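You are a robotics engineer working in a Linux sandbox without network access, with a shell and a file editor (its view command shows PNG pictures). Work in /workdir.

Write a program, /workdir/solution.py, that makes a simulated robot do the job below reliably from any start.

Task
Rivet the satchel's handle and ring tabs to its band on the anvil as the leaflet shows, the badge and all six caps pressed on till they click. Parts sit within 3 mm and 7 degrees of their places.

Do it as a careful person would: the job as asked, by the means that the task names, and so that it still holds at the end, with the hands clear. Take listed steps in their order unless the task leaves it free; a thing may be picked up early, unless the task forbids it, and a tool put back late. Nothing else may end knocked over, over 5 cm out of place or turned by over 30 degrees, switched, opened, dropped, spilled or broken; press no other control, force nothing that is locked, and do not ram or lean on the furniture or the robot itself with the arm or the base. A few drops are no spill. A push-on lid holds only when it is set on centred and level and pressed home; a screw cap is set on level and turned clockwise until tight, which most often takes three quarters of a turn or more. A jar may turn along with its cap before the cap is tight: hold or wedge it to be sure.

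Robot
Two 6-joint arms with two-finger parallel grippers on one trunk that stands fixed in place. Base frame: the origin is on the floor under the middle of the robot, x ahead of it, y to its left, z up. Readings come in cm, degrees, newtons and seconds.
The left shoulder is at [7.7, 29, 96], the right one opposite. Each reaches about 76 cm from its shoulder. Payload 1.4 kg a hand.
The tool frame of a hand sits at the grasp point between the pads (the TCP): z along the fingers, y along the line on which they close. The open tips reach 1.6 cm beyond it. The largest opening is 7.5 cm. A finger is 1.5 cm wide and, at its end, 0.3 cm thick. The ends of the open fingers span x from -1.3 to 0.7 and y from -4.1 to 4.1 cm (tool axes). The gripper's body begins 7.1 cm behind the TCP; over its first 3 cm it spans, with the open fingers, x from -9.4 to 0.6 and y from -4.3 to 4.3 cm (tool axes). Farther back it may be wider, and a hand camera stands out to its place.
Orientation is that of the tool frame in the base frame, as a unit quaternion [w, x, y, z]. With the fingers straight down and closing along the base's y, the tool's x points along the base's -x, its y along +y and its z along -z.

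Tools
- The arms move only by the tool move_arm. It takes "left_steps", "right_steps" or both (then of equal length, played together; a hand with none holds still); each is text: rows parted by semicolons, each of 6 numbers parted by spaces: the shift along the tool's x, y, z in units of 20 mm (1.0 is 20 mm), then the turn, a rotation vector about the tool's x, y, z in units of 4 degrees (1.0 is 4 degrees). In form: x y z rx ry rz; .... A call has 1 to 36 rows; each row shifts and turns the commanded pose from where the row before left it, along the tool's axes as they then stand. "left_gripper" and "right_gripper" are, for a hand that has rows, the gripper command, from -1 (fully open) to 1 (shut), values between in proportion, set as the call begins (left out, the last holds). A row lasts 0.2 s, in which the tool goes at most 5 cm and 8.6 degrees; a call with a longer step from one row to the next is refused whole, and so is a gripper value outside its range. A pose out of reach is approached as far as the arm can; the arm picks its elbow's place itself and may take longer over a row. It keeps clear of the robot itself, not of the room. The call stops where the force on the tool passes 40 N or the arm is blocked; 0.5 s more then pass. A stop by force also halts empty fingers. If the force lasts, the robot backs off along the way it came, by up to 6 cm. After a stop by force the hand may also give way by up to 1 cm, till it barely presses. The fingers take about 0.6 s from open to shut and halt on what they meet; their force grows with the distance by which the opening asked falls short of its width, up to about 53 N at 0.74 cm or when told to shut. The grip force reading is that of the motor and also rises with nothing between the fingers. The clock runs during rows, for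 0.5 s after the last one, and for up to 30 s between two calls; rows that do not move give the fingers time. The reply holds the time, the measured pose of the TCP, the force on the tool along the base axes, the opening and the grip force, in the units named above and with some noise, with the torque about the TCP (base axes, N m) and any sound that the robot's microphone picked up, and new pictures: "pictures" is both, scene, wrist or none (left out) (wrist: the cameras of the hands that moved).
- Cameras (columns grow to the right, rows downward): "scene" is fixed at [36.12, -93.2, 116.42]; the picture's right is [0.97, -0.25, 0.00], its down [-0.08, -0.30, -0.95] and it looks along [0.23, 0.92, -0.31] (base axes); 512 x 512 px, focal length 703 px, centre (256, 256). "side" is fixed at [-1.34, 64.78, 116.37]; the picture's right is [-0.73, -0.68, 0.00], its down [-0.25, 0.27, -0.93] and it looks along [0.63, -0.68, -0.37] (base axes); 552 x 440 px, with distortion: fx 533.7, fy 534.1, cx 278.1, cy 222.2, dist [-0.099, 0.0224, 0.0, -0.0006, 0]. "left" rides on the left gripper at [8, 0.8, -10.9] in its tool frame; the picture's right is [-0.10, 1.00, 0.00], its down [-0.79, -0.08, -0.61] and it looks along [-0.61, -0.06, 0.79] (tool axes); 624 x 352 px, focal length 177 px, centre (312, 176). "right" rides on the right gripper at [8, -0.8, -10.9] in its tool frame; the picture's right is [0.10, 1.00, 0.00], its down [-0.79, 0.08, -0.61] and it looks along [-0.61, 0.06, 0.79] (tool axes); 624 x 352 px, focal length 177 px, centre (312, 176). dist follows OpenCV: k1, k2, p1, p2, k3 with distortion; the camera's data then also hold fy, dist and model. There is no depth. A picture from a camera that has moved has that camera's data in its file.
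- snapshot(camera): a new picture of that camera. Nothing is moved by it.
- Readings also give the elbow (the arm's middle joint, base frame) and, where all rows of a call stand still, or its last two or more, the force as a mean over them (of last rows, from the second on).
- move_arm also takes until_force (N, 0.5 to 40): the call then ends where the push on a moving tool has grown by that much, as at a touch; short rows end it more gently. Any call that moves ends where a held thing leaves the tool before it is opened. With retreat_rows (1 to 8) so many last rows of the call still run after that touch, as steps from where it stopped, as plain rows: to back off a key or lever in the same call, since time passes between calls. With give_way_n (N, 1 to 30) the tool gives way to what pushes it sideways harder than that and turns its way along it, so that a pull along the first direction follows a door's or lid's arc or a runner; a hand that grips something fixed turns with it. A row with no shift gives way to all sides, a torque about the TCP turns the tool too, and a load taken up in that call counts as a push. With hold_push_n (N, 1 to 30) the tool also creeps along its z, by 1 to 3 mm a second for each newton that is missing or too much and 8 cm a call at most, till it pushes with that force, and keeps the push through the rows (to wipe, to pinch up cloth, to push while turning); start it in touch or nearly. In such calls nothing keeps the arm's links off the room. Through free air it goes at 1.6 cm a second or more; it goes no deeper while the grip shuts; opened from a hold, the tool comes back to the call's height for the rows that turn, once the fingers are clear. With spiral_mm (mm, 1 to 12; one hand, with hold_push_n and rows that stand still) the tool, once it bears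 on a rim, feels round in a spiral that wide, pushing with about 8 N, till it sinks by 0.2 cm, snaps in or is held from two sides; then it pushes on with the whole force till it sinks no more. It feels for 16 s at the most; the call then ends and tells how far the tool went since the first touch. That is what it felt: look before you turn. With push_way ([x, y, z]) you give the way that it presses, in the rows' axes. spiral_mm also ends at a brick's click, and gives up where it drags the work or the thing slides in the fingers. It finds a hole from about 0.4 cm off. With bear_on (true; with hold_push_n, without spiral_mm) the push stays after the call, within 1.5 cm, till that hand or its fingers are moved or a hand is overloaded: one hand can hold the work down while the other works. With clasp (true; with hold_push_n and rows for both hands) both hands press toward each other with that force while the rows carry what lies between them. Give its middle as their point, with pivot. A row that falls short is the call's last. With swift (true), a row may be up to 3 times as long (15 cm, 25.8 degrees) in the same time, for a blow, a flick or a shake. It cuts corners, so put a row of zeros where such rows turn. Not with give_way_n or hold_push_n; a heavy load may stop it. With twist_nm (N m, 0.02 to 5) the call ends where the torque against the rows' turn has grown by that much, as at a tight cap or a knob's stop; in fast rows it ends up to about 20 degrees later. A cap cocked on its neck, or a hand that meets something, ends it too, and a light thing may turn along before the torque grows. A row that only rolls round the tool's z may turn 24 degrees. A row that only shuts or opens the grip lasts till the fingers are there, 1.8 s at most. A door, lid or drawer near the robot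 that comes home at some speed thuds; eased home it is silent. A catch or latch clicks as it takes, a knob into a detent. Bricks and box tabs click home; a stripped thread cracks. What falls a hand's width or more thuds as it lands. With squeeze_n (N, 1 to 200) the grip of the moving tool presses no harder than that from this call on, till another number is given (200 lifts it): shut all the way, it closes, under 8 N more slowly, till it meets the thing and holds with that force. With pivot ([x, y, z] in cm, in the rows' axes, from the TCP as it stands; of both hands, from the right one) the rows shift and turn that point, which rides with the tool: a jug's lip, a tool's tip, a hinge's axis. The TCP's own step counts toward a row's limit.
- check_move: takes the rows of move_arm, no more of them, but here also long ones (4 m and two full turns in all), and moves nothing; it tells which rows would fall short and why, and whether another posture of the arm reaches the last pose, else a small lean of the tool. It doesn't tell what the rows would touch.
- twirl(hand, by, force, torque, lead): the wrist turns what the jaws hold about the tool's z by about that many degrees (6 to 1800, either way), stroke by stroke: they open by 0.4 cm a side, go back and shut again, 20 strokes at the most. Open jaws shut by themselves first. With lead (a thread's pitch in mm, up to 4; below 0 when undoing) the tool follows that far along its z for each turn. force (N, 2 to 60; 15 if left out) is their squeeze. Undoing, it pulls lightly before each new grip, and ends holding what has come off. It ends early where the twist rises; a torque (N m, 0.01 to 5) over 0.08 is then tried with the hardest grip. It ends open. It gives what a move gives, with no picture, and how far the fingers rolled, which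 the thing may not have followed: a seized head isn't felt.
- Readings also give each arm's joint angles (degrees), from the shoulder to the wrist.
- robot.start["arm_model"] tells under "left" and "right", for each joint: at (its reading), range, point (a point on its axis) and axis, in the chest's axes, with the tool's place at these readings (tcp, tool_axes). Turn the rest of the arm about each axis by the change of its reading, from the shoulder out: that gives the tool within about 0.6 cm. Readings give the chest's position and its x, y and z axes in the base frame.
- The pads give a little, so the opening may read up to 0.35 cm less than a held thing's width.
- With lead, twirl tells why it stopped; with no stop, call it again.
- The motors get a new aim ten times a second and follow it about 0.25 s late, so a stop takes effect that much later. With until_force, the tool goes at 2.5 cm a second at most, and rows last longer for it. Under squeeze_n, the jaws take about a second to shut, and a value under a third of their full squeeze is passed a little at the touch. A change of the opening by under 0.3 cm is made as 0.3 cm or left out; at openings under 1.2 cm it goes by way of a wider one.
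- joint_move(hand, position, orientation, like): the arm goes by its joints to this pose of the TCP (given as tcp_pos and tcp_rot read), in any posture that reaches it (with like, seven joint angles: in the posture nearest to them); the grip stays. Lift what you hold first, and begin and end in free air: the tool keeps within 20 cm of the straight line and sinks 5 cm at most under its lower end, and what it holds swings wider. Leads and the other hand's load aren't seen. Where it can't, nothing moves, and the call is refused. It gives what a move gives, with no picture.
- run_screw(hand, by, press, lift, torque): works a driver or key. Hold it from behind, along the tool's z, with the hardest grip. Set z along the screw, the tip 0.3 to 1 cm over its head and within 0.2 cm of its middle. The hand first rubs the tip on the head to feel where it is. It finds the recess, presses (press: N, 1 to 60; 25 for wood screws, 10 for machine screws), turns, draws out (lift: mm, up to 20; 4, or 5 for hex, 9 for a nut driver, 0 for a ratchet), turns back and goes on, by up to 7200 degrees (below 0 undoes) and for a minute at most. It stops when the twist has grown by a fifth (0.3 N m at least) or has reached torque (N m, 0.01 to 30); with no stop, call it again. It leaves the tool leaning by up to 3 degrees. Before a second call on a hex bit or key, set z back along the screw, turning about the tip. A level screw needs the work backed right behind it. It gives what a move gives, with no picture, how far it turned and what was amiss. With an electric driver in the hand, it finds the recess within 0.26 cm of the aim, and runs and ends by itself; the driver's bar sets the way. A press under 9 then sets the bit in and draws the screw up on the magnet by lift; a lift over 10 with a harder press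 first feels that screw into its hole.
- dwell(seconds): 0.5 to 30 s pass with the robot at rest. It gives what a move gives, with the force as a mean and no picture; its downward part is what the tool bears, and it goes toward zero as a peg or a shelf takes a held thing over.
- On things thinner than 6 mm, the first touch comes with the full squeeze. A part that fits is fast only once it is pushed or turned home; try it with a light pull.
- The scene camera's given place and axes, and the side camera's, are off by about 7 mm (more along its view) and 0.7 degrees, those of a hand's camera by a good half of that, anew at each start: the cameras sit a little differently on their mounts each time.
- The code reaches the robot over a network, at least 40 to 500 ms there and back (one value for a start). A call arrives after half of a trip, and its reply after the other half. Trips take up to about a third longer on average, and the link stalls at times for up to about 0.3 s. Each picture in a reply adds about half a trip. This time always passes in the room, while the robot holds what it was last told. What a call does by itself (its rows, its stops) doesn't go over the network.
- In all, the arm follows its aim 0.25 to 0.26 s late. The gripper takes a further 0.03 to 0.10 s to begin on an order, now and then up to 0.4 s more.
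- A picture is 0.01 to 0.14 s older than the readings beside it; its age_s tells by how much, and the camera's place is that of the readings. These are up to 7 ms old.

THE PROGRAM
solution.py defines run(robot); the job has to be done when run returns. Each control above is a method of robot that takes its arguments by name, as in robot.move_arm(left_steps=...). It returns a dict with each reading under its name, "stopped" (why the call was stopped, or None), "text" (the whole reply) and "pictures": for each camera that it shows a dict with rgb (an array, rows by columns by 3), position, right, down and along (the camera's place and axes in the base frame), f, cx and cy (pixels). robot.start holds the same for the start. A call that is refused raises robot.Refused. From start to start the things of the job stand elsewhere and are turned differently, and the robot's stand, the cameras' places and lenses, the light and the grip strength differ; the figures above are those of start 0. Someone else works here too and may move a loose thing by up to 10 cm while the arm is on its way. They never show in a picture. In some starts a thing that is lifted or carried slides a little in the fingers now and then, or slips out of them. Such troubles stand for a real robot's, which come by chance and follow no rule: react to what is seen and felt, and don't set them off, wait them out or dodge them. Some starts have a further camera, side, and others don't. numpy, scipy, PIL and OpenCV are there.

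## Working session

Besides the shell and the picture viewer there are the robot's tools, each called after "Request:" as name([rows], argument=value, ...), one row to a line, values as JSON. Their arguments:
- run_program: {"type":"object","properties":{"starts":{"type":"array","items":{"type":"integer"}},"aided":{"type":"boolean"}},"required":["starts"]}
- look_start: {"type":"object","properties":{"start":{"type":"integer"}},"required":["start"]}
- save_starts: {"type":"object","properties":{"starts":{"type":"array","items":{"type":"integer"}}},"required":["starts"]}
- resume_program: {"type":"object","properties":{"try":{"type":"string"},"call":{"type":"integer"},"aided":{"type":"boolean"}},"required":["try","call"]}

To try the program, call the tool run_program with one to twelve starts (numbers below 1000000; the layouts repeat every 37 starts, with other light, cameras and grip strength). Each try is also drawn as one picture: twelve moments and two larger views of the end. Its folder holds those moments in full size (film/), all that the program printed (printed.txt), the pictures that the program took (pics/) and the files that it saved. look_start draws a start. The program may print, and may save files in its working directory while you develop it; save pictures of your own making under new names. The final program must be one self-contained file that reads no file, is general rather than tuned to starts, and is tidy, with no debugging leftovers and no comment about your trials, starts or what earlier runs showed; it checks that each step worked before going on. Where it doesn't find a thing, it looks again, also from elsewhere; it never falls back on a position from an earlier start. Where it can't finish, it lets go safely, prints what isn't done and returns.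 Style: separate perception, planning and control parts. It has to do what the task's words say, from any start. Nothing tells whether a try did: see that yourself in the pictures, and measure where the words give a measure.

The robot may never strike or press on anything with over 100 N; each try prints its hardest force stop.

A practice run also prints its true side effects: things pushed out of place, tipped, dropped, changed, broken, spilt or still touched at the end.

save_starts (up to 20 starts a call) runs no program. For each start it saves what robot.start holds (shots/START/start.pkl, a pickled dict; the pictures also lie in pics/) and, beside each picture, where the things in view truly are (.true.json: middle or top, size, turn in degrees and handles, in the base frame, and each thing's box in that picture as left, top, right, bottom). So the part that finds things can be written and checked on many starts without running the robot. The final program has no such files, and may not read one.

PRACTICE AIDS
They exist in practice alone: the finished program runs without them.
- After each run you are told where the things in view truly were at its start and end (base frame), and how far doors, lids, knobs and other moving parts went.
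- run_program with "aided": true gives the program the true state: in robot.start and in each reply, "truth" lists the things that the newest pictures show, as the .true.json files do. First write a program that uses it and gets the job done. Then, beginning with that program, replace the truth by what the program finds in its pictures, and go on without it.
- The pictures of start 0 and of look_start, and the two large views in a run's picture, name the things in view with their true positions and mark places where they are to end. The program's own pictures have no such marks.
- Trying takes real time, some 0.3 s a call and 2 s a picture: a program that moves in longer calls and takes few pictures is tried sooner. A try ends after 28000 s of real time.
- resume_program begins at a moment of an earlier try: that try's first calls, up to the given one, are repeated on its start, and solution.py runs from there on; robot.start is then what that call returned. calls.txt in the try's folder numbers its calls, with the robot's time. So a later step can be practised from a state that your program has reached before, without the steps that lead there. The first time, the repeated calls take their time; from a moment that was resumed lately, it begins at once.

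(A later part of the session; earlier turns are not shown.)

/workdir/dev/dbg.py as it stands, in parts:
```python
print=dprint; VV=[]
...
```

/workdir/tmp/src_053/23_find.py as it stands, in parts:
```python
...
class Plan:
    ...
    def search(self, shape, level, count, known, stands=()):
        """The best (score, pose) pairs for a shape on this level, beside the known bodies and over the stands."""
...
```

View /workdir/tmp/a.png

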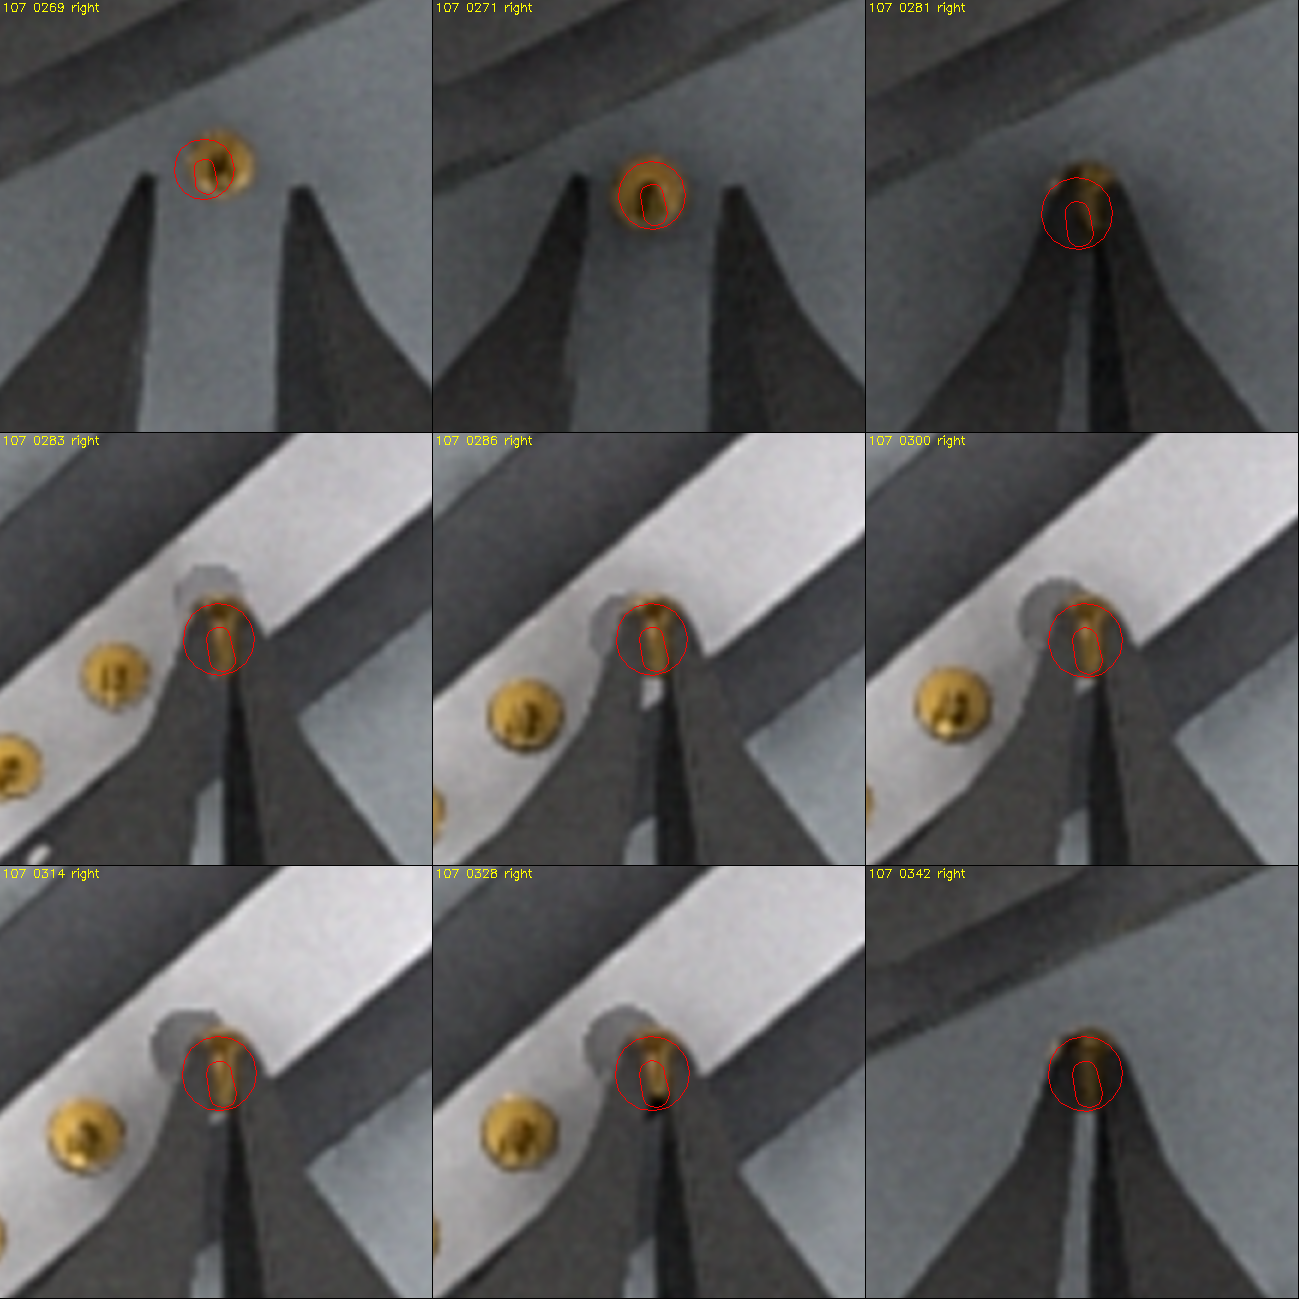

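```bash
cd /workdir && cat > tmp/g1.py <<'EOF'
import re,glob,sys
import numpy as np
rows=[]
for f in sorted(glob.glob('/workdir/runs/0[45]*/dev.txt')):
    run=f.split('/')[-2]
    if int(run[:3])<45: continue
    cur=None
    for l in open(f):
        if l.startswith(('PLAN','RELAY')):
            cur=None
            m=re.search(r'(post|cap) \[(.*?)\]->.*?(left|right) cost (\S+) tilt (\d+)->',l)
            if m and m[1]==sys.argv[1]: cur=dict(run=run,kind=l[:4],p=np.array(m[2].split(),float),hand=m[3],tilt=int(m[5]),dabs=[],res='',err=None,f=None,w='',ih=''); rows.append(cur)
        elif cur is not None:
            if l.startswith(' at grasp err'): cur['err']=np.array(l.split('[')[1].split(']')[0].split(),float)[:3]; cur['f']=np.array(l.split('[')[2].split(']')[0].split(),float)
            if l.startswith('   dab'): cur['dabs'].append(float(l.split('[')[1].split(']')[0].split()[2]))
            if l.startswith(' shut'): cur['w']+=l.strip()[:18]
            if l.startswith('TROUBLE'): cur['res']+=' T:'+l[8:40].strip(); cur=None
rows=[r for r in rows if r['err'] is not None]
print(len(rows))
for r in sorted(rows,key=lambda r:r['dabs'][0] if r['dabs'] else 0):
    if abs(r['err'][2])>0.15 or r['f'][2]>3.5 or r['dabs'] and sys.argv[1]=='post' and abs(r['dabs'][0])>0.27 or r['res']: print(r['run'],r['kind'],r['p'],r['hand'],r['tilt'],r['err'],r['f'],r['w'],r['dabs'][:1],len(r['dabs']),r['res'])
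print(np.percentile([r['f'][2] for r in rows],[5,25,50,75,90,95,99]))
print(np.percentile([r['dabs'][0] for r in rows if r['dabs']],[1,5,25,50,75,95,99]))
EOF
python3 tmp/g1.py post; python3 tmp/g1.py cap
```

```text
330
049_start123 PLAN [34.9 -6.3 74. ] left 5 [-0.1  -0.07 -0.06] [-0.49  0.75 -0.26] shut w 0.32 of 0.3 [-0.56] 3 
053_start107 PLAN [21.4  7.2 74. ] right 20 [-0.08  0.09  0.27] [-1.1  -1.71  7.12] shut w 0.32 of 0.3 [-0.52] 36  T:the post does not go into its pl
045_start6 PLAN [ 25.5 -17.9  74.1] left 15 [ 0.02  0.03 -0.06] [-0.5   0.6  -0.08] shut w 0.31 of 0.3 [-0.51] 36  T:the post does not go into its pl
052_start70 PLAN [21.3  7.2 74. ] right 20 [-0.04  0.17  0.21] [-1.23 -0.24  4.83] shut w 0.31 of 0.3 [-0.51] 36  T:the post does not go into its pl
051_start66 PLAN [ 29.5 -15.5  74.1] left 20 [ 0.08 -0.06  0.02] [-0.25  0.22  0.39] shut w 0.33 of 0.3 [-0.48] 8 
052_start70 PLAN [21.   7.4 74. ] right 20 [-0.09 -0.09 -0.09] [-0.16 -0.21  0.47] shut w 0.31 of 0.3 [-0.43] 30 
046_start39 PLAN [56.5 -6.  73.9] left 40 [0.   0.05 0.03] [-1.18  0.65 -0.18] shut w 0.32 of 0.3 [-0.42] 17 
046_start39 PLAN [ 26.6 -23.8  74.1] right 10 [-0.04  0.04 -0.09] [ 0.38 -0.17 -0.8 ] shut w 0.32 of 0.3 [-0.38] 4 
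049_start76 PLAN [ 26.7 -23.7  74.1] right 10 [-0.04  0.08  0.09] [-0.18 -0.07  0.13] shut w 0.32 of 0.3 [-0.38] 4 
045_start6 PLAN [ 26.5 -10.2  74. ] left 10 [ 0.08 -0.05  0.04] [-0.26  0.17  0.58] shut on head 0.96shut w 0.32 of 0.3 [-0.36] 4 
047_start81 PLAN [39.6 -3.6 74. ] left 5 [-0.05  0.05 -0.06] [-0.48  1.03  0.27] shut w 0.33 of 0.3 [-0.36] 3 
051_start67 PLAN [25.  -6.9 74.1] left 5 [ 0.02 -0.04  0.06] [-0.41  1.03  0.19] shut w 0.31 of 0.3 [-0.36] 5 
050_start63 PLAN [ 26.6 -19.6  74. ] right 10 [-0.06 -0.06 -0.04] [-0.43 -0.41  0.72] shut w 0.30 of 0.3 [-0.34] 3 
046_start65 PLAN [ 52.7 -18.4  74. ] right 15 [-0.04  0.02  0.05] [0.09 0.12 0.7 ] shut w 0.32 of 0.3 [-0.32] 6 
050_start63 PLAN [29.7 -9.7 74. ] left 5 [-0.04  0.04 -0.06] [-0.53  0.6   0.71] shut w 0.32 of 0.3 [-0.32] 3 
048_start51 PLAN [33.7 -6.3 74. ] left 0 [ 0.01 -0.01 -0.01] [-0.4   0.44 -0.06] shut w 0.32 of 0.3 [-0.31] 4 
051_start67 PLAN [24.9  8.3 74. ] left 5 [ 0.07  0.02 -0.08] [-0.07 -0.13  0.08] shut w 0.33 of 0.3 [-0.31] 2 
045_start13 PLAN [38.3 -9.3 74. ] left 25 [ 0.02 -0.02  0.06] [-0.13  0.41  0.15] shut w 0.31 of 0.3 [-0.3] 11 
046_start48 PLAN [ 27.5 -24.5  74. ] right 10 [-0.04 -0.03 -0.05] [-0.1   0.01  0.63] shut w 0.31 of 0.3 [-0.3] 4 
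050_start60 PLAN [34.  -9.4 74. ] left 5 [-0.1   0.03 -0.08] [-0.62  0.86 -0.03] shut w 0.31 of 0.3 [-0.3] 3 
048_start57 PLAN [27.   8.  73.9] left 5 [-0.02 -0.02 -0.06] [-0.5   0.2   0.56] shut w 0.32 of 0.3 [-0.29] 12 
048_start59 PLAN [ 26.5 -23.1  74.1] right 10 [-0.02 -0.02 -0.03] [-0.39 -0.61  0.42] shut w 0.32 of 0.3 [-0.29] 9 
048_start56 PLAN [ 26.8 -16.6  74. ] right 5 [-0.03  0.04 -0.05] [ 0.38 -0.09  0.23] shut w 0.30 of 0.3 [-0.28] 4 
048_start59 PLAN [30.  -1.9 74. ] left 5 [-0.01 -0.02  0.03] [-0.38  0.04  0.21] shut w 0.32 of 0.3 [-0.28] 3 
049_start119 PLAN [24.8 23.1 74. ] left 15 [-0.08 -0.04  0.02] [-0.59  0.22  0.11] shut w 0.31 of 0.3 [-0.28] 2 
052_start72 PLAN [31.  -2.2 74. ] right 5 [-0.04 -0.04 -0.01] [-0.06 -0.07  0.45] shut w 0.31 of 0.3 [-0.28] 2 
048_start51 PLAN [ 35.7 -13.7  73.9] left 40 [0.15 0.07 0.28] [-3.1   3.48  5.34] shut w 0.31 of 0.3 [-0.27] 4 
047_start99 PLAN [64.7  3.4 76.5] left 45 [-0.09 -0.04 -0.01] [ 1.32 -0.57  0.04] shut w 0.32 of 0.3 [-0.17] 2  T:a post is not where it should be
049_start79 PLAN [37.2  8.1 74. ] left 25 [ 0.   -0.09  0.04] [-0.07  0.07  0.41] shut w 0.33 of 0.3 [-0.14] 36  T:the post does not go into its pl
046_start62 PLAN [51.1  1.9 74. ] left 45 [ 0.03 -0.02  0.05] [-0.27  0.34  0.78] shut w 0.32 of 0.3 [-0.13] 13  T:the post does not go into its pl
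045_start15 PLAN [59.2 -6.3 74. ] right 35 [ 0.08 -0.    0.03] [ 0.02 -0.08  0.13] shut w 0.32 of 0.3 [-0.11] 7  T:no post can be taken up call 232
049_start123 PLAN [63.3  2.1 74. ] right 45 [0.04 0.03 0.01] [-2.26 -1.05  0.05] shut w 0.32 of 0.3 [-0.08] 36  T:the post does not go into its pl
049_start85 PLAN [ 51.2 -10.9  74. ] right 15 [-0.04 -0.04 -0.01] [-0.99 -0.27  0.64] shut w 0.31 of 0.3 [-0.07] 36  T:the post does not go into its pl
046_start45 PLAN [39.7  3.5 74.8] left 40 [0.02 0.04 0.02] [-0.12  0.32  0.36] shut w 0.31 of 0.3 [-0.05] 36  T:the post does not go into its pl
052_start73 PLAN [40.3 -3.4 74.8] left 45 [-0.    0.    0.11] [-2.83  2.11  5.44] shut w 0.32 of 0.3 [-0.04] 4 
046_start68 PLAN [48.  15.6 74. ] left 35 [ 0.   -0.04  0.05] [-0.41  0.04  0.27] shut w 0.30 of 0.3 [-0.03] 5  T:no post can be taken up call 104
049_start119 PLAN [39.6  3.5 74.8] left 25 [0.14 0.01 0.36] [-2.29  1.12  8.07] shut w 0.31 of 0.3 [-0.03] 21 
049_start123 PLAN [ 33.  -21.7  74. ] right 15 [0.05 0.01 0.21] [-1.13 -0.76  7.72] shut w 0.32 of 0.3 [-0.02] 6 
052_start69 PLAN [35.8 11.8 74. ] left 25 [ 0.03 -0.06  0.12] [-0.53  0.72  0.  ] shut w 0.31 of 0.3 [-0.01] 36  T:the post does not go into its pl
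046_start39 RELA [34.8 -8.5 74.5] right 33 [ 0.01 -0.06  0.33] [-0.02  0.84  5.38] shut w 0.96 of 1.1 [] 0 
046_start42 RELA [57.  16.4 77. ] left 45 [-3.75  0.93 -1.72] [-20.92  -4.07   7.66]  [] 0  T:a post is not where it should be
046_start45 PLAN [39.9  3.3 74.8] right 45 [0.16 0.08 0.41] [-2.5  -2.23  6.42] shut w 0.32 of 0.3 [0.0] 9 
046_start65 RELA [ 37.6 -27.5  74.7] right 21 [-0.15 -0.12  0.2 ] [-3.44 -0.36  6.71] shut w 0.90 of 1.1 [] 0 
046_start65 RELA [46.1 -5.6 74.5] right 39 [-0.06 -0.08  0.18] [-2.31 -2.97  3.76] shut w 0.99 of 1.1 [] 0 
046_start68 PLAN [45.7 14.  74. ] left 20 [-0.08 -0.05 -0.06] [-1.21  0.31  0.22] shut w 0.33 of 0.3 [] 0  T:the left arm was stopped on its
046_start68 PLAN [48.3 15.4 74. ] left 20 [-0.04 -0.11 -0.07] [ 0.83 -0.27  0.04] shut w 0.31 of 0.3 [] 0  T:the left arm was stopped on its
048_start59 RELA [ 47.5 -13.6  76.9] right 27 [ 0.01 -0.07  0.27] [-3.04 -1.54  6.84] shut w 0.92 of 1.1 [] 0 
049_start119 PLAN [39.8  3.5 74.6] right 45 [ 0.34 -0.08  0.58] [-3.36 -2.21  7.95]  [] 0  T:a post is not where it should be
049_start136 PLAN [ 65.5 -11.1  74. ] right 40 [-0.   -0.08  0.05] [ 1.41  0.56 -0.23] shut w 0.00 of 0.3 [] 0  T:a post is not where it should be
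050_start64 PLAN [37.3 -1.8 74.1] left 30 [-0.08  0.06 -0.06] [ 0.06 -0.12 -0.17] shut w 0.00 of 0.3 [] 0  T:a post is not where it should be
052_start69 PLAN [36.  11.7 74. ] left 25 [-0.07  0.04 -0.01] [-0.96  0.58  0.44] shut on head 0.68shut w 0.68 of 0.3 [] 0  T:a post is not where it should be
052_start71 PLAN [42.5 -5.9 74. ] right 15 [-0.02 -0.04  0.07] [0.23 0.15 0.78] shut w 0.29 of 0.3 [] 0  T:the right arm was stopped on its
052_start71 PLAN [ 20.1 -30.   74. ] right 20 [ 0.11 -0.02  0.04] [ 0.03 -0.09  0.37] shut on head 1.07shut w 0.00 of 0.3 [] 0  T:a post is not where it should be
052_start71 PLAN [ 20.1 -30.1  74. ] right 20 [0.02 0.02 0.03] [-0.08  0.05  0.53] shut on head 1.1shut w 0.00 of 0.3 [] 0  T:a post is not where it should be
052_start71 PLAN [ 20.1 -30.1  74. ] right 20 [ 0.03 -0.03 -0.08] [0.18 0.08 0.59] shut on head 1.1shut w 0.00 of 0.3 [] 0  T:a post is not where it should be
052_start71 PLAN [ 20.1 -30.   74. ] right 20 [-0.03 -0.06 -0.04] [ 0.56 -0.17  0.1 ] shut on head 1.1shut w 0.00 of 0.3 [] 0  T:a post is not where it should be
052_start71 PLAN [ 20.  -30.2  74. ] right 20 [-0.01 -0.01 -0.02] [-0.23  0.01  0.78] shut on head 1.1shut w 0.00 of 0.3 [] 0  T:a post is not where it should be
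052_start71 PLAN [ 20.  -30.3  74. ] right 20 [0.08 0.03 0.02] [-0.18 -0.19  0.13] shut on head 1.1shut w 0.00 of 0.3 [] 0  T:a post is not where it should be
052_start71 PLAN [ 20.  -30.2  74. ] right 34 [-0.09  0.    0.02] [-0.3   0.21  0.27] shut on head 1.07shut w 0.00 of 0.3 [] 0  T:a post is not where it should be
052_start72 PLAN [36.9  5.7 74. ] right 5 [-0.01  0.03  0.05] [ 0.05 -0.08  0.41] shut w 0.31 of 0.3 [] 0  T:the right arm was stopped on its
052_start72 RELA [ 42.5 -12.   74.6] right 21 [0.08 0.01 0.6 ] [-2.45 -1.79  7.15]  [] 0  T:a post is not where it should be
052_start72 RELA [ 42.2 -11.9  74.5] right 45 [-0.01  0.    0.38] [-3.58 -2.83  6.77] shut w 0.00 of 1.1 [] 0  T:a post is not where it should be
052_start74 RELA [ 43.4 -15.7  74.5] right 33 [0.06 0.07 0.15] [-0.88  0.78  3.85] shut w 0.97 of 1.1 [] 0 
053_start106 RELA [53.6  4.4 74.8] left 25 [ 0.03 -0.07 -0.05] [-1.01  0.81  0.55] shut w 0.05 of 0.3 [] 0  T:a post is not where it should be
053_start106 RELA [53.6  4.5 74.8] left 20 [ 0.08  0.04 -0.05] [ 1.59 -0.71 -0.23] shut w 0.09 of 0.3 [] 0  T:a post is not where it should be
053_start110 PLAN [ 48.4 -21.   74.1] right 5 [ 0.01 -0.05 -0.1 ] [0.08 0.21 0.31] shut w 0.32 of 0.3 [] 0  T:the right arm was stopped on its
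045_start9 PLAN [ 54.  -14.1  74.1] right 20 [ 0.07 -0.06  0.  ] [-1.17  0.05  0.51] shut w 0.32 of 0.3 [0.02] 36  T:the post does not go into its pl
052_start69 PLAN [65.9  8.8 74. ] left 45 [ 0.05 -0.03  0.06] [-1.05  0.54 -0.08] shut w 0.34 of 0.3 [0.02] 36  T:the post does not go into its pl
050_start61 PLAN [35.7 -1.5 74.8] left 35 [0.07 0.11 0.4 ] [-3.63  2.38  6.45] shut w 0.30 of 0.3 [0.03] 4 
046_start45 PLAN [40.4 -1.  74. ] right 30 [-0.04 -0.05  0.05] [-0.64 -0.41  0.59] shut w 0.32 of 0.3 [0.04] 36  T:the post does not go into its pl
049_start119 PLAN [39.5  3.5 74.8] left 25 [ 0.    0.01 -0.05] [-0.45  0.32  0.61] shut w 0.31 of 0.3 [0.06] 36  T:the post does not go into its pl
047_start99 PLAN [50.7 -9.9 76.8] right 16 [ 0.02  0.01 -0.02] [ 0.1  -0.02  0.47] shut w 0.31 of 0.3 [0.29] 12  T:a post is not where it should be
047_start99 PLAN [63.   2.1 76.5] right 46 [-0.08 -0.02 -0.  ] [-1.96 -0.92  0.4 ] shut w 0.32 of 0.3 [0.62] 4  T:a post is not where it should be
[-0.3165  0.1     0.34    0.55    0.906   3.5215  7.5121]
[-0.51   -0.318  -0.2    -0.15   -0.09    0.01    0.0764]
238
053_start106 PLAN [ 55.9 -21.4  75.2] right 53 [-0.03  0.02 -0.02] [-0.98  0.2   0.76] shut w 1.10 of 1.1 [-1.05] 2  T:the cap does not snap on call 11
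053_start106 PLAN [ 55.9 -21.4  75.2] right 50 [ 0.01 -0.05  0.02] [-0.43 -0.2   0.48] shut w 1.10 of 1.1 [-1.04] 2  T:the cap does not snap on call 10
053_start106 PLAN [ 55.9 -21.5  75.2] right 50 [ 0.01 -0.02  0.01] [-0.94 -0.07  0.79] shut w 1.12 of 1.1 [-0.93] 2  T:the cap does not snap on call 11
052_start73 PLAN [25.8 -0.4 74. ] left 5 [-0.02  0.06  0.08] [-0.04  0.16  2.19] shut w 1.11 of 1.1 [-0.69] 1  T:the cap does not snap on call 93
052_start73 PLAN [25.7 -0.3 74. ] left 5 [-0.02 -0.06  0.08] [-0.69  0.56  2.32] shut w 1.11 of 1.1 [-0.67] 1  T:the cap does not snap on call 97
045_start6 PLAN [23.6 -5.7 74. ] left 10 [ 0.05 -0.03  0.25] [ 0.86 -1.31  6.69] shut w 1.12 of 1.1 [-0.65] 1 
052_start73 PLAN [25.8 -0.5 74. ] left 10 [ 0.02 -0.07  0.08] [0.07 0.76 2.87] shut w 1.12 of 1.1 [-0.64] 1  T:the cap does not snap on call 85
052_start73 PLAN [25.9 -0.4 74. ] left 5 [-0.08  0.05  0.09] [-0.07  0.88  2.47] shut w 1.12 of 1.1 [-0.64] 1  T:the cap does not snap on call 89
053_start110 PLAN [34.5 -6.4 74. ] left 0 [ 0.07 -0.03  0.15] [ 0.45 -0.9   3.68] shut w 1.14 of 1.1 [-0.62] 1 
049_start76 PLAN [ 27.6 -19.   74.1] left 30 [ 0.02 -0.03  0.21] [-0.01  0.64  4.92] shut w 1.13 of 1.1 [-0.6] 1 
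052_start73 PLAN [ 63.5 -11.4  74.1] right 45 [0.01 0.04 0.03] [-0.22 -0.1   0.42] shut w 0.83 of 1.1 [-0.6] 1  T:the cap does not snap on call 77
049_start123 PLAN [29.1 -8.6 74. ] left 20 [-0.07  0.    0.21] [-0.84  1.6   6.4 ] shut w 1.13 of 1.1 [-0.58] 1 
050_start61 PLAN [21.5 -1.2 74. ] left 10 [ 0.   -0.02  0.17] [0.47 0.58 6.51] shut w 1.10 of 1.1 [-0.58] 1 
048_start54 PLAN [41.5 -1.  74. ] left 15 [ 0.   -0.07  0.19] [-0.66  0.86  5.19] shut w 1.15 of 1.1 [-0.56] 1 
050_start64 PLAN [ 37.9 -36.7  74.1] right 30 [ 0.14 -0.16  0.18] [-0.72 -2.27  7.03] shut w 1.12 of 1.1 [-0.56] 1 
045_start6 PLAN [26.4 -0.5 74. ] left 0 [ 0.03 -0.01  0.13] [0.4  1.05 4.3 ] shut w 1.14 of 1.1 [-0.53] 1 
046_start37 PLAN [35.9 -3.6 74. ] right 15 [-0.12  0.03  0.11] [-1.35 -0.46  5.29] shut w 1.15 of 1.1 [-0.53] 1 
049_start119 PLAN [33.9  2.9 74. ] left 10 [0.03 0.   0.11] [-0.26 -0.29  3.72] shut w 1.13 of 1.1 [-0.53] 1 
052_start72 PLAN [ 38.5 -22.   74. ] right 10 [0.05 0.06 0.17] [-1.24  0.53 10.08] shut w 1.10 of 1.1 [-0.53] 1 
048_start57 PLAN [31.3 -6.8 74. ] left 20 [ 0.01 -0.05  0.15] [-0.94  1.24  4.09] shut w 1.15 of 1.1 [-0.52] 1 
046_start45 PLAN [ 53.1 -15.   74. ] right 25 [0.18 0.07 0.08] [ 0.3  -0.16  3.63] shut w 1.12 of 1.1 [-0.51] 1  T:no hand gets at a cap call 715
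048_start54 PLAN [41.5 25.  74. ] left 10 [ 0.01 -0.04  0.12] [-2.05 -0.19  4.52] shut w 1.15 of 1.1 [-0.51] 1 
048_start57 PLAN [33.9 14.2 73.9] left 10 [ 0.04 -0.1   0.08] [-0.37 -0.62  3.57] shut w 1.13 of 1.1 [-0.51] 1 
048_start59 PLAN [ 30.  -17.3  74.1] left 30 [ 0.02 -0.02  0.14] [0.22 1.85 4.36] shut w 1.13 of 1.1 [-0.51] 1 
053_start106 PLAN [35.9 11.5 74. ] left 20 [-0.02 -0.05  0.07] [-0.31 -0.28  3.88] shut w 1.16 of 1.1 [-0.51] 1 
045_start13 PLAN [ 40.3 -25.9  75.2] right 5 [-0.06  0.06  0.03] [-0.41  0.24  0.47] shut w 1.12 of 1.1 [-0.5] 1  T:no cap can be taken up call 800
049_start119 PLAN [29.3 -8.4 75.2] left 20 [ 0.02 -0.1   0.21] [-0.3  -0.1   6.19] shut w 1.13 of 1.1 [-0.5] 1 
048_start57 PLAN [ 28.  -13.3  74.1] left 20 [ 0.04 -0.11  0.19] [-0.36  0.55  4.8 ] shut w 1.12 of 1.1 [-0.48] 1 
049_start123 PLAN [ 40.  -23.1  74. ] right 15 [ 0.17 -0.05  0.21] [ 0.55 -0.65  7.76] shut w 1.13 of 1.1 [-0.48] 1 
053_start106 PLAN [35.3  4.3 74.1] left 5 [ 0.02 -0.04  0.1 ] [-0.01 -0.57  3.65] shut w 1.12 of 1.1 [-0.46] 1 
048_start57 PLAN [31.3 -3.5 74. ] left 15 [ 0.01 -0.05  0.17] [-1.36  2.18  5.81] shut w 1.13 of 1.1 [-0.45] 1 
048_start59 PLAN [ 38.  -10.5  74. ] left 25 [-0.02  0.07  0.15] [-1.68  3.24  5.  ] shut w 1.11 of 1.1 [-0.44] 1 
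047_start81 PLAN [ 50.8 -20.1  75.3] right 25 [0.13 0.03 0.16] [-0.28  0.39  3.3 ] shut w 1.10 of 1.1 [-0.42] 1 
048_start54 PLAN [42.3 12.6 73.9] left 25 [ 0.02 -0.06  0.12] [-2.23 -0.91  5.23] shut w 1.10 of 1.1 [-0.39] 1 
050_start61 PLAN [21.  -1.1 74. ] left 20 [-0.03 -0.05  0.22] [ 1.04 -1.49  5.42] shut w 1.10 of 1.1 [-0.28] 1  T:the cap does not snap on call 68
050_start61 PLAN [21. -1. 74.] left 20 [-0.08  0.02  0.16] [ 0.71 -0.34  4.91] shut w 1.10 of 1.1 [-0.28] 1  T:the cap does not snap on call 74
053_start106 PLAN [ 56.  -21.1  75.2] right 50 [ 0.07 -0.   -0.03] [ 1.65 -0.01  0.17] shut w 1.10 of 1.1 [-0.28] 10  T:the cap does not snap on call 98
050_start61 PLAN [29.6 -5.2 74.1] left 10 [-0.06  0.05  0.1 ] [-1.05  1.54  1.81] shut w 1.14 of 1.1 [-0.26] 1  T:the cap does not snap on call 51
049_start85 PLAN [ 31.2 -24.6  74.1] right 5 [0.11 0.04 0.12] [0.64 0.29 6.74] shut w 1.12 of 1.1 [-0.25] 5 
049_start119 PLAN [21.9  4.  74. ] left 10 [ 0.05 -0.16  0.24] [ 1.7  -1.1   7.35] shut w 1.13 of 1.1 [-0.24] 2 
050_start61 PLAN [29.7 -5.4 74.1] left 5 [0.02 0.03 0.15] [-0.45  1.17  5.25] shut w 1.14 of 1.1 [-0.23] 3 
048_start59 PLAN [35.8 -1.2 74. ] left 20 [ 0.03 -0.04  0.12] [-0.93  1.2   3.07] shut w 1.15 of 1.1 [-0.21] 1  T:a cap is not where it should be
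052_start73 PLAN [ 61.1 -12.3  74. ] right 40 [ 0.   -0.01 -0.01] [-1.68 -0.52  0.35] shut w 1.13 of 1.1 [-0.21] 27  T:the cap does not go into its pla
053_start106 PLAN [ 56.  -21.1  75.2] right 53 [ 0.03 -0.02 -0.04] [0.58 0.04 0.6 ] shut w 1.10 of 1.1 [-0.21] 11  T:the cap does not snap on call 10
052_start73 PLAN [ 60.9 -12.6  74. ] right 45 [ 0.01 -0.05  0.07] [-0.91 -0.5   0.51] shut w 1.11 of 1.1 [-0.19] 20  T:the cap does not snap on call 74
048_start56 PLAN [ 33.9 -16.   74. ] right 15 [0.11 0.03 0.19] [-0.38 -0.48  7.27] shut w 1.15 of 1.1 [-0.18] 2 
048_start59 PLAN [36.2  7.4 74. ] left 15 [0.05 0.01 0.13] [0.13 0.28 4.8 ] shut w 1.13 of 1.1 [-0.18] 10 
053_start106 PLAN [ 56.3 -20.7  75.2] right 50 [-0.01 -0.05 -0.01] [-0.59  0.27  0.59] shut w 1.12 of 1.1 [-0.15] 10  T:the cap does not snap on call 88
048_start59 PLAN [ 30.8 -23.6  74.1] right 10 [0.03 0.05 0.18] [0.88 0.52 7.52] shut w 1.13 of 1.1 [-0.14] 3 
050_start64 PLAN [ 54.6 -37.5  74. ] right 25 [-0.06 -0.04  0.12] [-0.24  0.2   3.51] shut w 1.12 of 1.1 [-0.14] 2 
053_start106 PLAN [39.2 -3.6 74. ] left 30 [ 0.02 -0.08  0.13] [-0.59  0.82  3.62] shut w 1.14 of 1.1 [-0.1] 4 
045_start6 PLAN [ 57.2 -13.6  73.9] right 30 [0.04 0.06 0.15] [-2.39  0.13  5.58] shut w 1.10 of 1.1 [-0.08] 2 
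053_start106 PLAN [35.9 11.3 74.2] left 30 [ 0.11  0.01 -0.03] [-0.11  0.44  0.54] shut w 1.12 of 1.1 [-0.07] 6  T:the cap does not snap on call 78
048_start54 PLAN [30.4 20.  74. ] left 35 [0.04 0.03 0.11] [-0.82 -0.19  5.38] shut w 1.15 of 1.1 [-0.06] 2 
052_start74 PLAN [ 35.4 -17.5  74. ] right 10 [0.01 0.11 0.11] [-0.28  0.47  3.51] shut w 1.12 of 1.1 [-0.06] 7 
048_start57 PLAN [59.  20.9 73.9] left 30 [-0.11 -0.    0.09] [-1.42 -0.28  3.82] shut w 1.13 of 1.1 [-0.04] 5 
045_start13 PLAN [32.8 46.7 74. ] left 20 [0.67 0.26 0.82] [ 0.44 -1.19 12.65]  [] 0  T:the fingers do not get down to t
045_start13 PLAN [33.  46.7 74. ] left 20 [0.42 0.51 0.94] [-0.2  -0.83  9.76]  [] 0  T:the fingers do not get down to t
045_start13 PLAN [32.2 46.7 74. ] left 20 [0.04 0.08 0.04] [-0.35 -0.44  0.81] shut w 0.00 of 1.1 [] 0  T:a cap is not where it should be
045_start13 RELA [42.4 -3.5 77.8] left 39 [ 0.03 -0.08 -0.03] [ 0.47 -0.22  0.69] shut w 2.31 of 1.1 [] 0  T:a cap is not where it should be
045_start3 RELA [44.  -1.6 74.8] left 30 [-0.05  0.11  0.01] [-0.45  0.78  1.57] shut w 1.12 of 1.1 [] 0  T:the left arm was stopped on its
045_start6 PLAN [57.5 -9.5 74. ] right 30 [-0.05 -0.02  0.16] [-2.27 -0.62  5.72] shut w 0.02 of 1.1 [] 0  T:a cap is not where it should be
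045_start6 PLAN [57.1 -9.8 74. ] right 30 [0.11 0.02 0.17] [-1.08 -1.06  5.81] shut w 1.14 of 1.1 [] 0  T:the right arm was stopped on its
045_start6 RELA [26.4  6.1 74.7] right 9 [-0.   -0.06  0.22] [ 0.36 -2.13  6.98] shut w 1.22 of 1.1 [] 0 
045_start6 RELA [32.3  2.1 74.7] right 39 [ 0.09 -0.04  0.13] [ 0.27 -3.49  6.47] shut w 1.16 of 1.1 [] 0 
045_start6 RELA [27.8  5.9 75. ] left 51 [-0.01  0.01  0.05] [-0.42 -0.03  0.67] shut w 1.24 of 1.1 [] 0  T:no cap can be taken up call 922
045_start6 RELA [34.6 11.1 75. ] right 51 [0.01 0.07 0.24] [-3.49 -4.83  6.78] shut w 0.00 of 1.1 [] 0  T:a cap is not where it should be
045_start6 RELA [34.3 10.4 75. ] right 51 [-0.02  0.16  0.2 ] [-2.45 -4.24  5.17] shut w 0.00 of 1.1 [] 0  T:a cap is not where it should be
045_start6 RELA [34.5 10.3 74.9] right 51 [0.08 0.11 0.23] [-2.26 -4.02  5.73] shut w 0.00 of 1.1 [] 0  T:a cap is not where it should be
045_start9 PLAN [55.1 12.4 73.9] left 30 [ 0.04  0.01 -0.03] [0.86 0.28 1.27] shut w 1.13 of 1.1 [] 0  T:the left arm was stopped on its
045_start9 RELA [31.3  5.  74.6] right 15 [0.06 0.1  0.17] [0.53 1.68 4.69] shut w 1.12 of 1.1 [] 0 
047_start82 RELA [25.7 -1.4 74.6] left 21 [-0.   -0.14  0.19] [ 0.07 -0.07  4.65] shut w 1.12 of 1.1 [] 0 
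047_start82 RELA [25.8 -1.8 74.6] left 21 [ 0.12 -0.12  0.21] [ 2.07 -0.43  5.42] shut w 1.12 of 1.1 [] 0 
047_start86 RELA [45.   3.2 74.8] left 45 [0.09 0.07 0.82] [-5.59  2.16  7.95]  [] 0  T:a cap is not where it should be
047_start86 RELA [44.9  3.2 74.7] left 40 [0.21 0.22 0.9 ] [-4.79  2.88  7.23]  [] 0  T:a cap is not where it should be
047_start86 RELA [45.   3.1 74.7] left 45 [0.1  0.12 0.85] [-4.83  2.89  6.99]  [] 0  T:a cap is not where it should be
047_start86 RELA [44.9  3.2 74.7] left 40 [0.09 0.01 0.88] [-4.57  1.97  7.74]  [] 0  T:a cap is not where it should be
047_start86 RELA [45.   3.1 74.7] left 45 [0.19 0.13 0.92] [-5.22  2.38  7.44]  [] 0  T:a cap is not where it should be
047_start86 RELA [44.9  3.2 74.7] left 40 [0.07 0.09 0.84] [-4.14  2.16  6.51]  [] 0  T:a cap is not where it should be
047_start86 RELA [44.9  3.2 74.7] left 40 [0.29 0.18 1.02] [-4.23  2.44  7.65]  [] 0  T:a cap is not where it should be
047_start86 RELA [44.9  3.2 74.7] left 40 [ 0.21 -0.12  0.95] [-4.65  1.    7.63]  [] 0 
048_start51 RELA [49.6 11.7 74.7] left 40 [-0.11  0.11  0.15] [-3.97  1.69  6.64] shut w 1.14 of 1.1 [] 0 
048_start51 PLAN [69.3  0.4 73.9] right 50 [-0.07 -0.13 -0.14] [-5.64 -2.86  3.97] shut w 0.00 of 1.1 [] 0  T:a cap is not where it should be
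049_start119 RELA [25.9 -1.6 74.6] left 21 [ 0.08 -0.12  0.28] [ 2.02 -0.78  7.28] shut w 1.12 of 1.1 [] 0 
049_start119 RELA [33.8  2.5 74.6] left 21 [-0.03 -0.15  0.21] [ 1.02 -0.16  5.21] shut w 1.12 of 1.1 [] 0 
049_start123 RELA [45.2  3.4 75.1] left 45 [-0.05  0.07  0.92] [-6.65  2.77  8.66]  [] 0  T:a cap is not where it should be
049_start123 RELA [45.3  3.2 75.3] left 51 [-0.09 -0.06  0.13] [-5.5   1.29  6.99] shut w 1.13 of 1.1 [] 0 
050_start63 RELA [44.5  8.8 74.8] left 25 [-0.14  0.08  0.19] [-2.44  1.17  6.56] shut w 1.14 of 1.1 [] 0 
050_start64 RELA [ 40.1 -24.7  74.4] right 33 [ 0.06 -0.01  0.11] [-1.77 -0.01  5.47] shut w 1.12 of 1.1 [] 0 
051_start66 RELA [34.7  8.2 74.6] left 33 [-0.13 -0.35  1.28] [-1.57  1.59  9.33]  [] 0  T:a cap is not where it should be
052_start71 RELA [ 35.  -16.3  74.8] right 20 [-0.1   0.05  0.12] [-2.26  0.12  7.61] shut w 1.10 of 1.1 [] 0 
052_start73 RELA [26.   0.1 74.7] left 27 [ 0.   -0.07  0.13] [-0.23  1.09  3.6 ] shut w 1.12 of 1.1 [] 0 
053_start108 RELA [ 35.  -16.4  74.8] right 20 [-0.09  0.12  0.14] [-1.98 -0.17  7.99] shut w 1.12 of 1.1 [] 0 
053_start108 RELA [ 20.2 -30.   74.1] right 20 [-0.07 -0.01  0.16] [0.84 0.76 6.92] shut w 1.12 of 1.1 [] 0  T:no hand gets at a post call 471
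053_start110 PLAN [52.1 -7.4 74. ] right 20 [ 0.05 -0.1  -0.01] [-1.22 -0.66  0.23] shut w 1.12 of 1.1 [] 0  T:the right arm was stopped on its
050_start64 PLAN [46.5 -6.4 74. ] right 5 [-0.11 -0.    0.13] [-3.37 -0.8   4.61] shut w 1.12 of 1.1 [0.03] 6 
048_start59 PLAN [31.4  5.  74.4] left 10 [-0.01 -0.07  0.04] [ 0.19 -0.5  -0.27] shut w 0.92 of 1.1 [0.08] 32  T:the cap does not go into its pla
053_start106 PLAN [ 56.  -20.8  75.2] right 53 [-0.02  0.05 -0.01] [-0.3  -0.14  0.48] shut w 1.14 of 1.1 [0.12] 10  T:the cap does not snap on call 93
[0.1085 0.5625 1.905  4.06   6.752  7.5335 9.6009]
[-0.9751 -0.621  -0.5    -0.43   -0.19   -0.02    0.0505]
```

```bash
cd /workdir && grep -nE "^(PLAN|RELAY|TROUBLE|STOCK|ANVIL|EXAMINED|STEP|NO ROOM|LOST|TRAVEL|Stopped)|refused|seen \[.*None$|belies" runs/053_start108/dev.txt | grep -v dab | cut -c1-420 | head -90
```

```text
10:EXAMINED cap [ 36.6 -29.3  75.2] t0 0.99 -> cap [ 36.5 -29.3  75.1] t0 0.99 3 None call 66
11:EXAMINED cap [ 35.  -16.3  74.8] t0 0.97 -> cap [ 35.  -16.4  74.8] t0 0.99 3 None call 72
12:EXAMINED cap [ 20.2 -30.1  74. ] t0 0.96 -> cap [ 20.2 -30.   74.1] t0 0.63 3 None call 80
13:EXAMINED cap [21.3 -7.9 74. ] t0 0.95 -> cap [21.3 -7.9 74. ] t0 0.75 4 None call 89
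14:EXAMINED cap [29.3  0.8 74. ] t0 0.95 -> cap [29.3  0.8 74. ] t0 0.97 3 None call 95
15:EXAMINED cap [30.4 -9.2 74. ] t0 0.94 -> cap [30.4 -9.1 74. ] t0 0.97 3 None call 102
16:EXAMINED post [42.5 -6.  74. ] t0 0.68 -> post [42.5 -5.9 74. ] t0 0.92 3 None call 109
18:ANVIL [36.8  -5.98 74.  ] 90.0 call 109 cpu 74 mem ['180056', '165992']
19:STOCK band(33.6,18.5,76.0) strip(35.3,25.0,76.0) handle(51.4,-17.6,74.0) badge(24.8,-13.9,75.4) ring tab(44.5,-9.6,74.0) ring tab(49.3,-3.1,74.0) post(35.1,-7.2,74.8) post(31.4,-13.8,74.0) post(18.7,-17.2,74.0) post(33.1,-38.8,74.0) post(23.7,-23.0,74.0) cap(36.6,-29.3,75.1) cap(35.0,-16.4,74.8) cap(21.4,-7.9,74.0) cap(29.4,0.8,74.0) cap(30.5,-9.1,74.0) post(42.5,-5.9,74.0)
24:EXAMINED cap [ 25.9 -23.2  75.2] t0 0.66 -> cap [ 26.9 -23.9  75.2] t0 0.03 3 None call 143
32:ANVIL [36.8  -5.98 74.  ] 90.0 call 201 cpu 118 mem ['238020', '220356']
33:STOCK band(33.6,18.5,76.0) strip(35.3,25.0,76.0) handle(51.4,-17.6,74.0) badge(24.8,-13.9,75.4) ring tab(44.5,-9.6,74.0) ring tab(49.3,-3.1,74.0) post(35.1,-7.2,74.8) post(31.4,-13.8,74.0) post(18.7,-17.2,74.0) post(33.1,-38.8,74.0) post(23.7,-23.0,74.0) cap(36.6,-29.3,75.1) cap(35.0,-16.4,74.8) cap(21.4,-7.9,74.0) cap(29.4,0.8,74.0) cap(30.5,-9.1,74.0) post(42.5,-5.9,74.0) cap(20.2,-30.0,74.1)
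34:RELAY post [35.1 -7.2 74.8]->[26.8 -6.  74. ] left cost 12.8 tilt 10->10 az -165->45 at [-0.5 -0.1  0.8] tilt 0 -> 0
35: seen [-0.01  0.07  0.   -0.    0.    0.  ] [0.62, 0.62, 0.5, 0.38] None
36:  belies 6 0.62
40:  belies 1 0.12
43:EXAMINED post [26.9 -5.9 74. ] t0 0.95 -> post [26.8 -5.8 74. ] t0 0.93 3 None call 227
44:RELAY cap [ 35.  -16.4  74.8]->[30.8 -4.  74. ] right cost 8.4 tilt 20->20 az -0->135 at [-0.4  0.   0.3] tilt 0 -> 0
45: seen [-0.   -0.    0.01  0.   -0.   -0.  ] [0.9] None
46:  belies 21 0.90
50:  belies 10 1.00
53:EXAMINED cap [30.7 -4.1 74. ] t0 9.00 -> cap [30.6 -4.1 74. ] t0 0.98 3 None call 254
54:PLAN post at 12.1 cm from  post [26.8 -5.8 74. ]->[36.8  6.1 76.4] left cost 0.0 tilt 0->0 az -45->45 at [ 0.2 -0.2  0.8]
55: seen [ 0.01 -0.06 -0.02 -0.   -0.   -0.  ] [1.0] None
56:  belies 17 1.00
60:  belies 10 0.70
71:PLAN post at 9.6 cm from t post [ 31.4 -13.8  74. ]->[36.8  3.6 76.4] right cost 0.0 tilt 5->5 az 75->-45 at [0.1 0.3 0.8]
72: seen [-0.03 -0.03 -0.04  0.   -0.   -0.  ] [1.0] None
73:  belies 19 1.00
77:  belies 10 0.90
84:PLAN post at 7.5 cm from t post [42.5 -5.9 74. ]->[36.8  1.5 76.4] right cost 0.0 tilt 5->5 az -15->105 at [ 0.3 -0.1  0.8]
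85: seen [ 0.01 -0.07 -0.02  0.   -0.   -0.  ] [1.0] None
86:  belies 18 1.00
90:  belies 10 1.00
100:STEP DONE the post at 12.1 cm from the anvil's middle call 319 real 896
101:PLAN post at -12.1 cm from post [ 33.1 -38.8  74. ]->[ 36.8 -18.1  76.4] right cost 0.0 tilt 5->5 az -15->75 at [ 0.3 -0.1  0.8]
102: seen [-0.    0.08 -0.02 -0.   -0.   -0.  ] [1.0] None
103:  belies 19 1.00
107:  belies 9 1.00
114:PLAN post at -9.6 cm from  post [ 23.7 -23.   74. ]->[ 36.8 -15.6  76.4] right cost 0.5 tilt 15->15 az 15->105 at [0.  0.  0.9]
115: seen [-0.   -0.01 -0.01  0.    0.    0.  ] [1.0] None
116:  belies 14 1.00
120:  belies 3 0.38
127:PLAN post at -7.5 cm from  post [ 18.7 -17.2  74. ]->[ 36.8 -13.5  76.4] right cost 3.8 tilt 20->20 az 0->90 at [0.  0.  0.9]
128: seen [0. 0. 0. 0. 0. 0.] [0.0, 0.0, 0.0, 0.0] None
129:  belies 15 0.00
130:TROUBLE a post is not where it should be call 361
131:TRAVEL ["left hand out of reach, approached as far as the arm can: row 34 (row 34: the arm would meet the robot's body; short by 0.4 cm and 0.0 degrees)"]
132:TROUBLE the left arm was stopped on its way call 369
136:STEP DONE the post at 12.1 cm from the anvil's middle call 376 real 1018
146:ANVIL [36.8  -5.98 74.  ] 90.0 call 440 cpu 211 mem ['238020', '202392']
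147:STOCK band(33.6,18.5,76.0) strip(35.3,25.0,76.0) handle(51.4,-17.6,74.0) badge(24.8,-13.9,75.4) ring tab(44.5,-9.6,74.0) ring tab(49.3,-3.1,74.0) cap(36.6,-29.3,75.1) cap(21.4,-7.9,74.0) cap(29.4,0.8,74.0) cap(30.5,-9.1,74.0) cap(20.2,-30.0,74.1) cap(30.6,-4.1,74.0) post(17.0,-25.8,74.0)
148:RELAY cap [ 20.2 -30.   74.1]->[26.8 -6.  74. ] right cost 2.3 tilt 20->20 az 0->0 at [0.  0.  0.3] tilt 0 -> 0
149: seen [-0.03  0.03  0.02 -0.    0.   -0.  ] [1.0] None
150:  belies 18 1.00
154:  belies 10 1.00
157:EXAMINED cap [26.8 -6.1 74. ] t0 9.00 -> cap [26.8 -5.9 74. ] t0 0.99 3 None call 471
158:TROUBLE no hand gets at a post call 471
162:STEP DONE the post at 12.1 cm from the anvil's middle call 478 real 1289
163:TROUBLE no hand gets at a post call 478
167:STEP DONE the post at 12.1 cm from the anvil's middle call 485 real 1313
168:TROUBLE no hand gets at a post call 485
172:STEP DONE the post at 12.1 cm from the anvil's middle call 492 real 1336
173:TROUBLE no hand gets at a post call 492
177:STEP DONE the post at 12.1 cm from the anvil's middle call 499 real 1359
178:TROUBLE no hand gets at a post call 499
182:STEP DONE the post at 12.1 cm from the anvil's middle call 506 real 1382
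183:TROUBLE no hand gets at a post call 506
187:STEP DONE the post at 12.1 cm from the anvil's middle call 513 real 1405
188:Stopped: no hand gets at a post.
```

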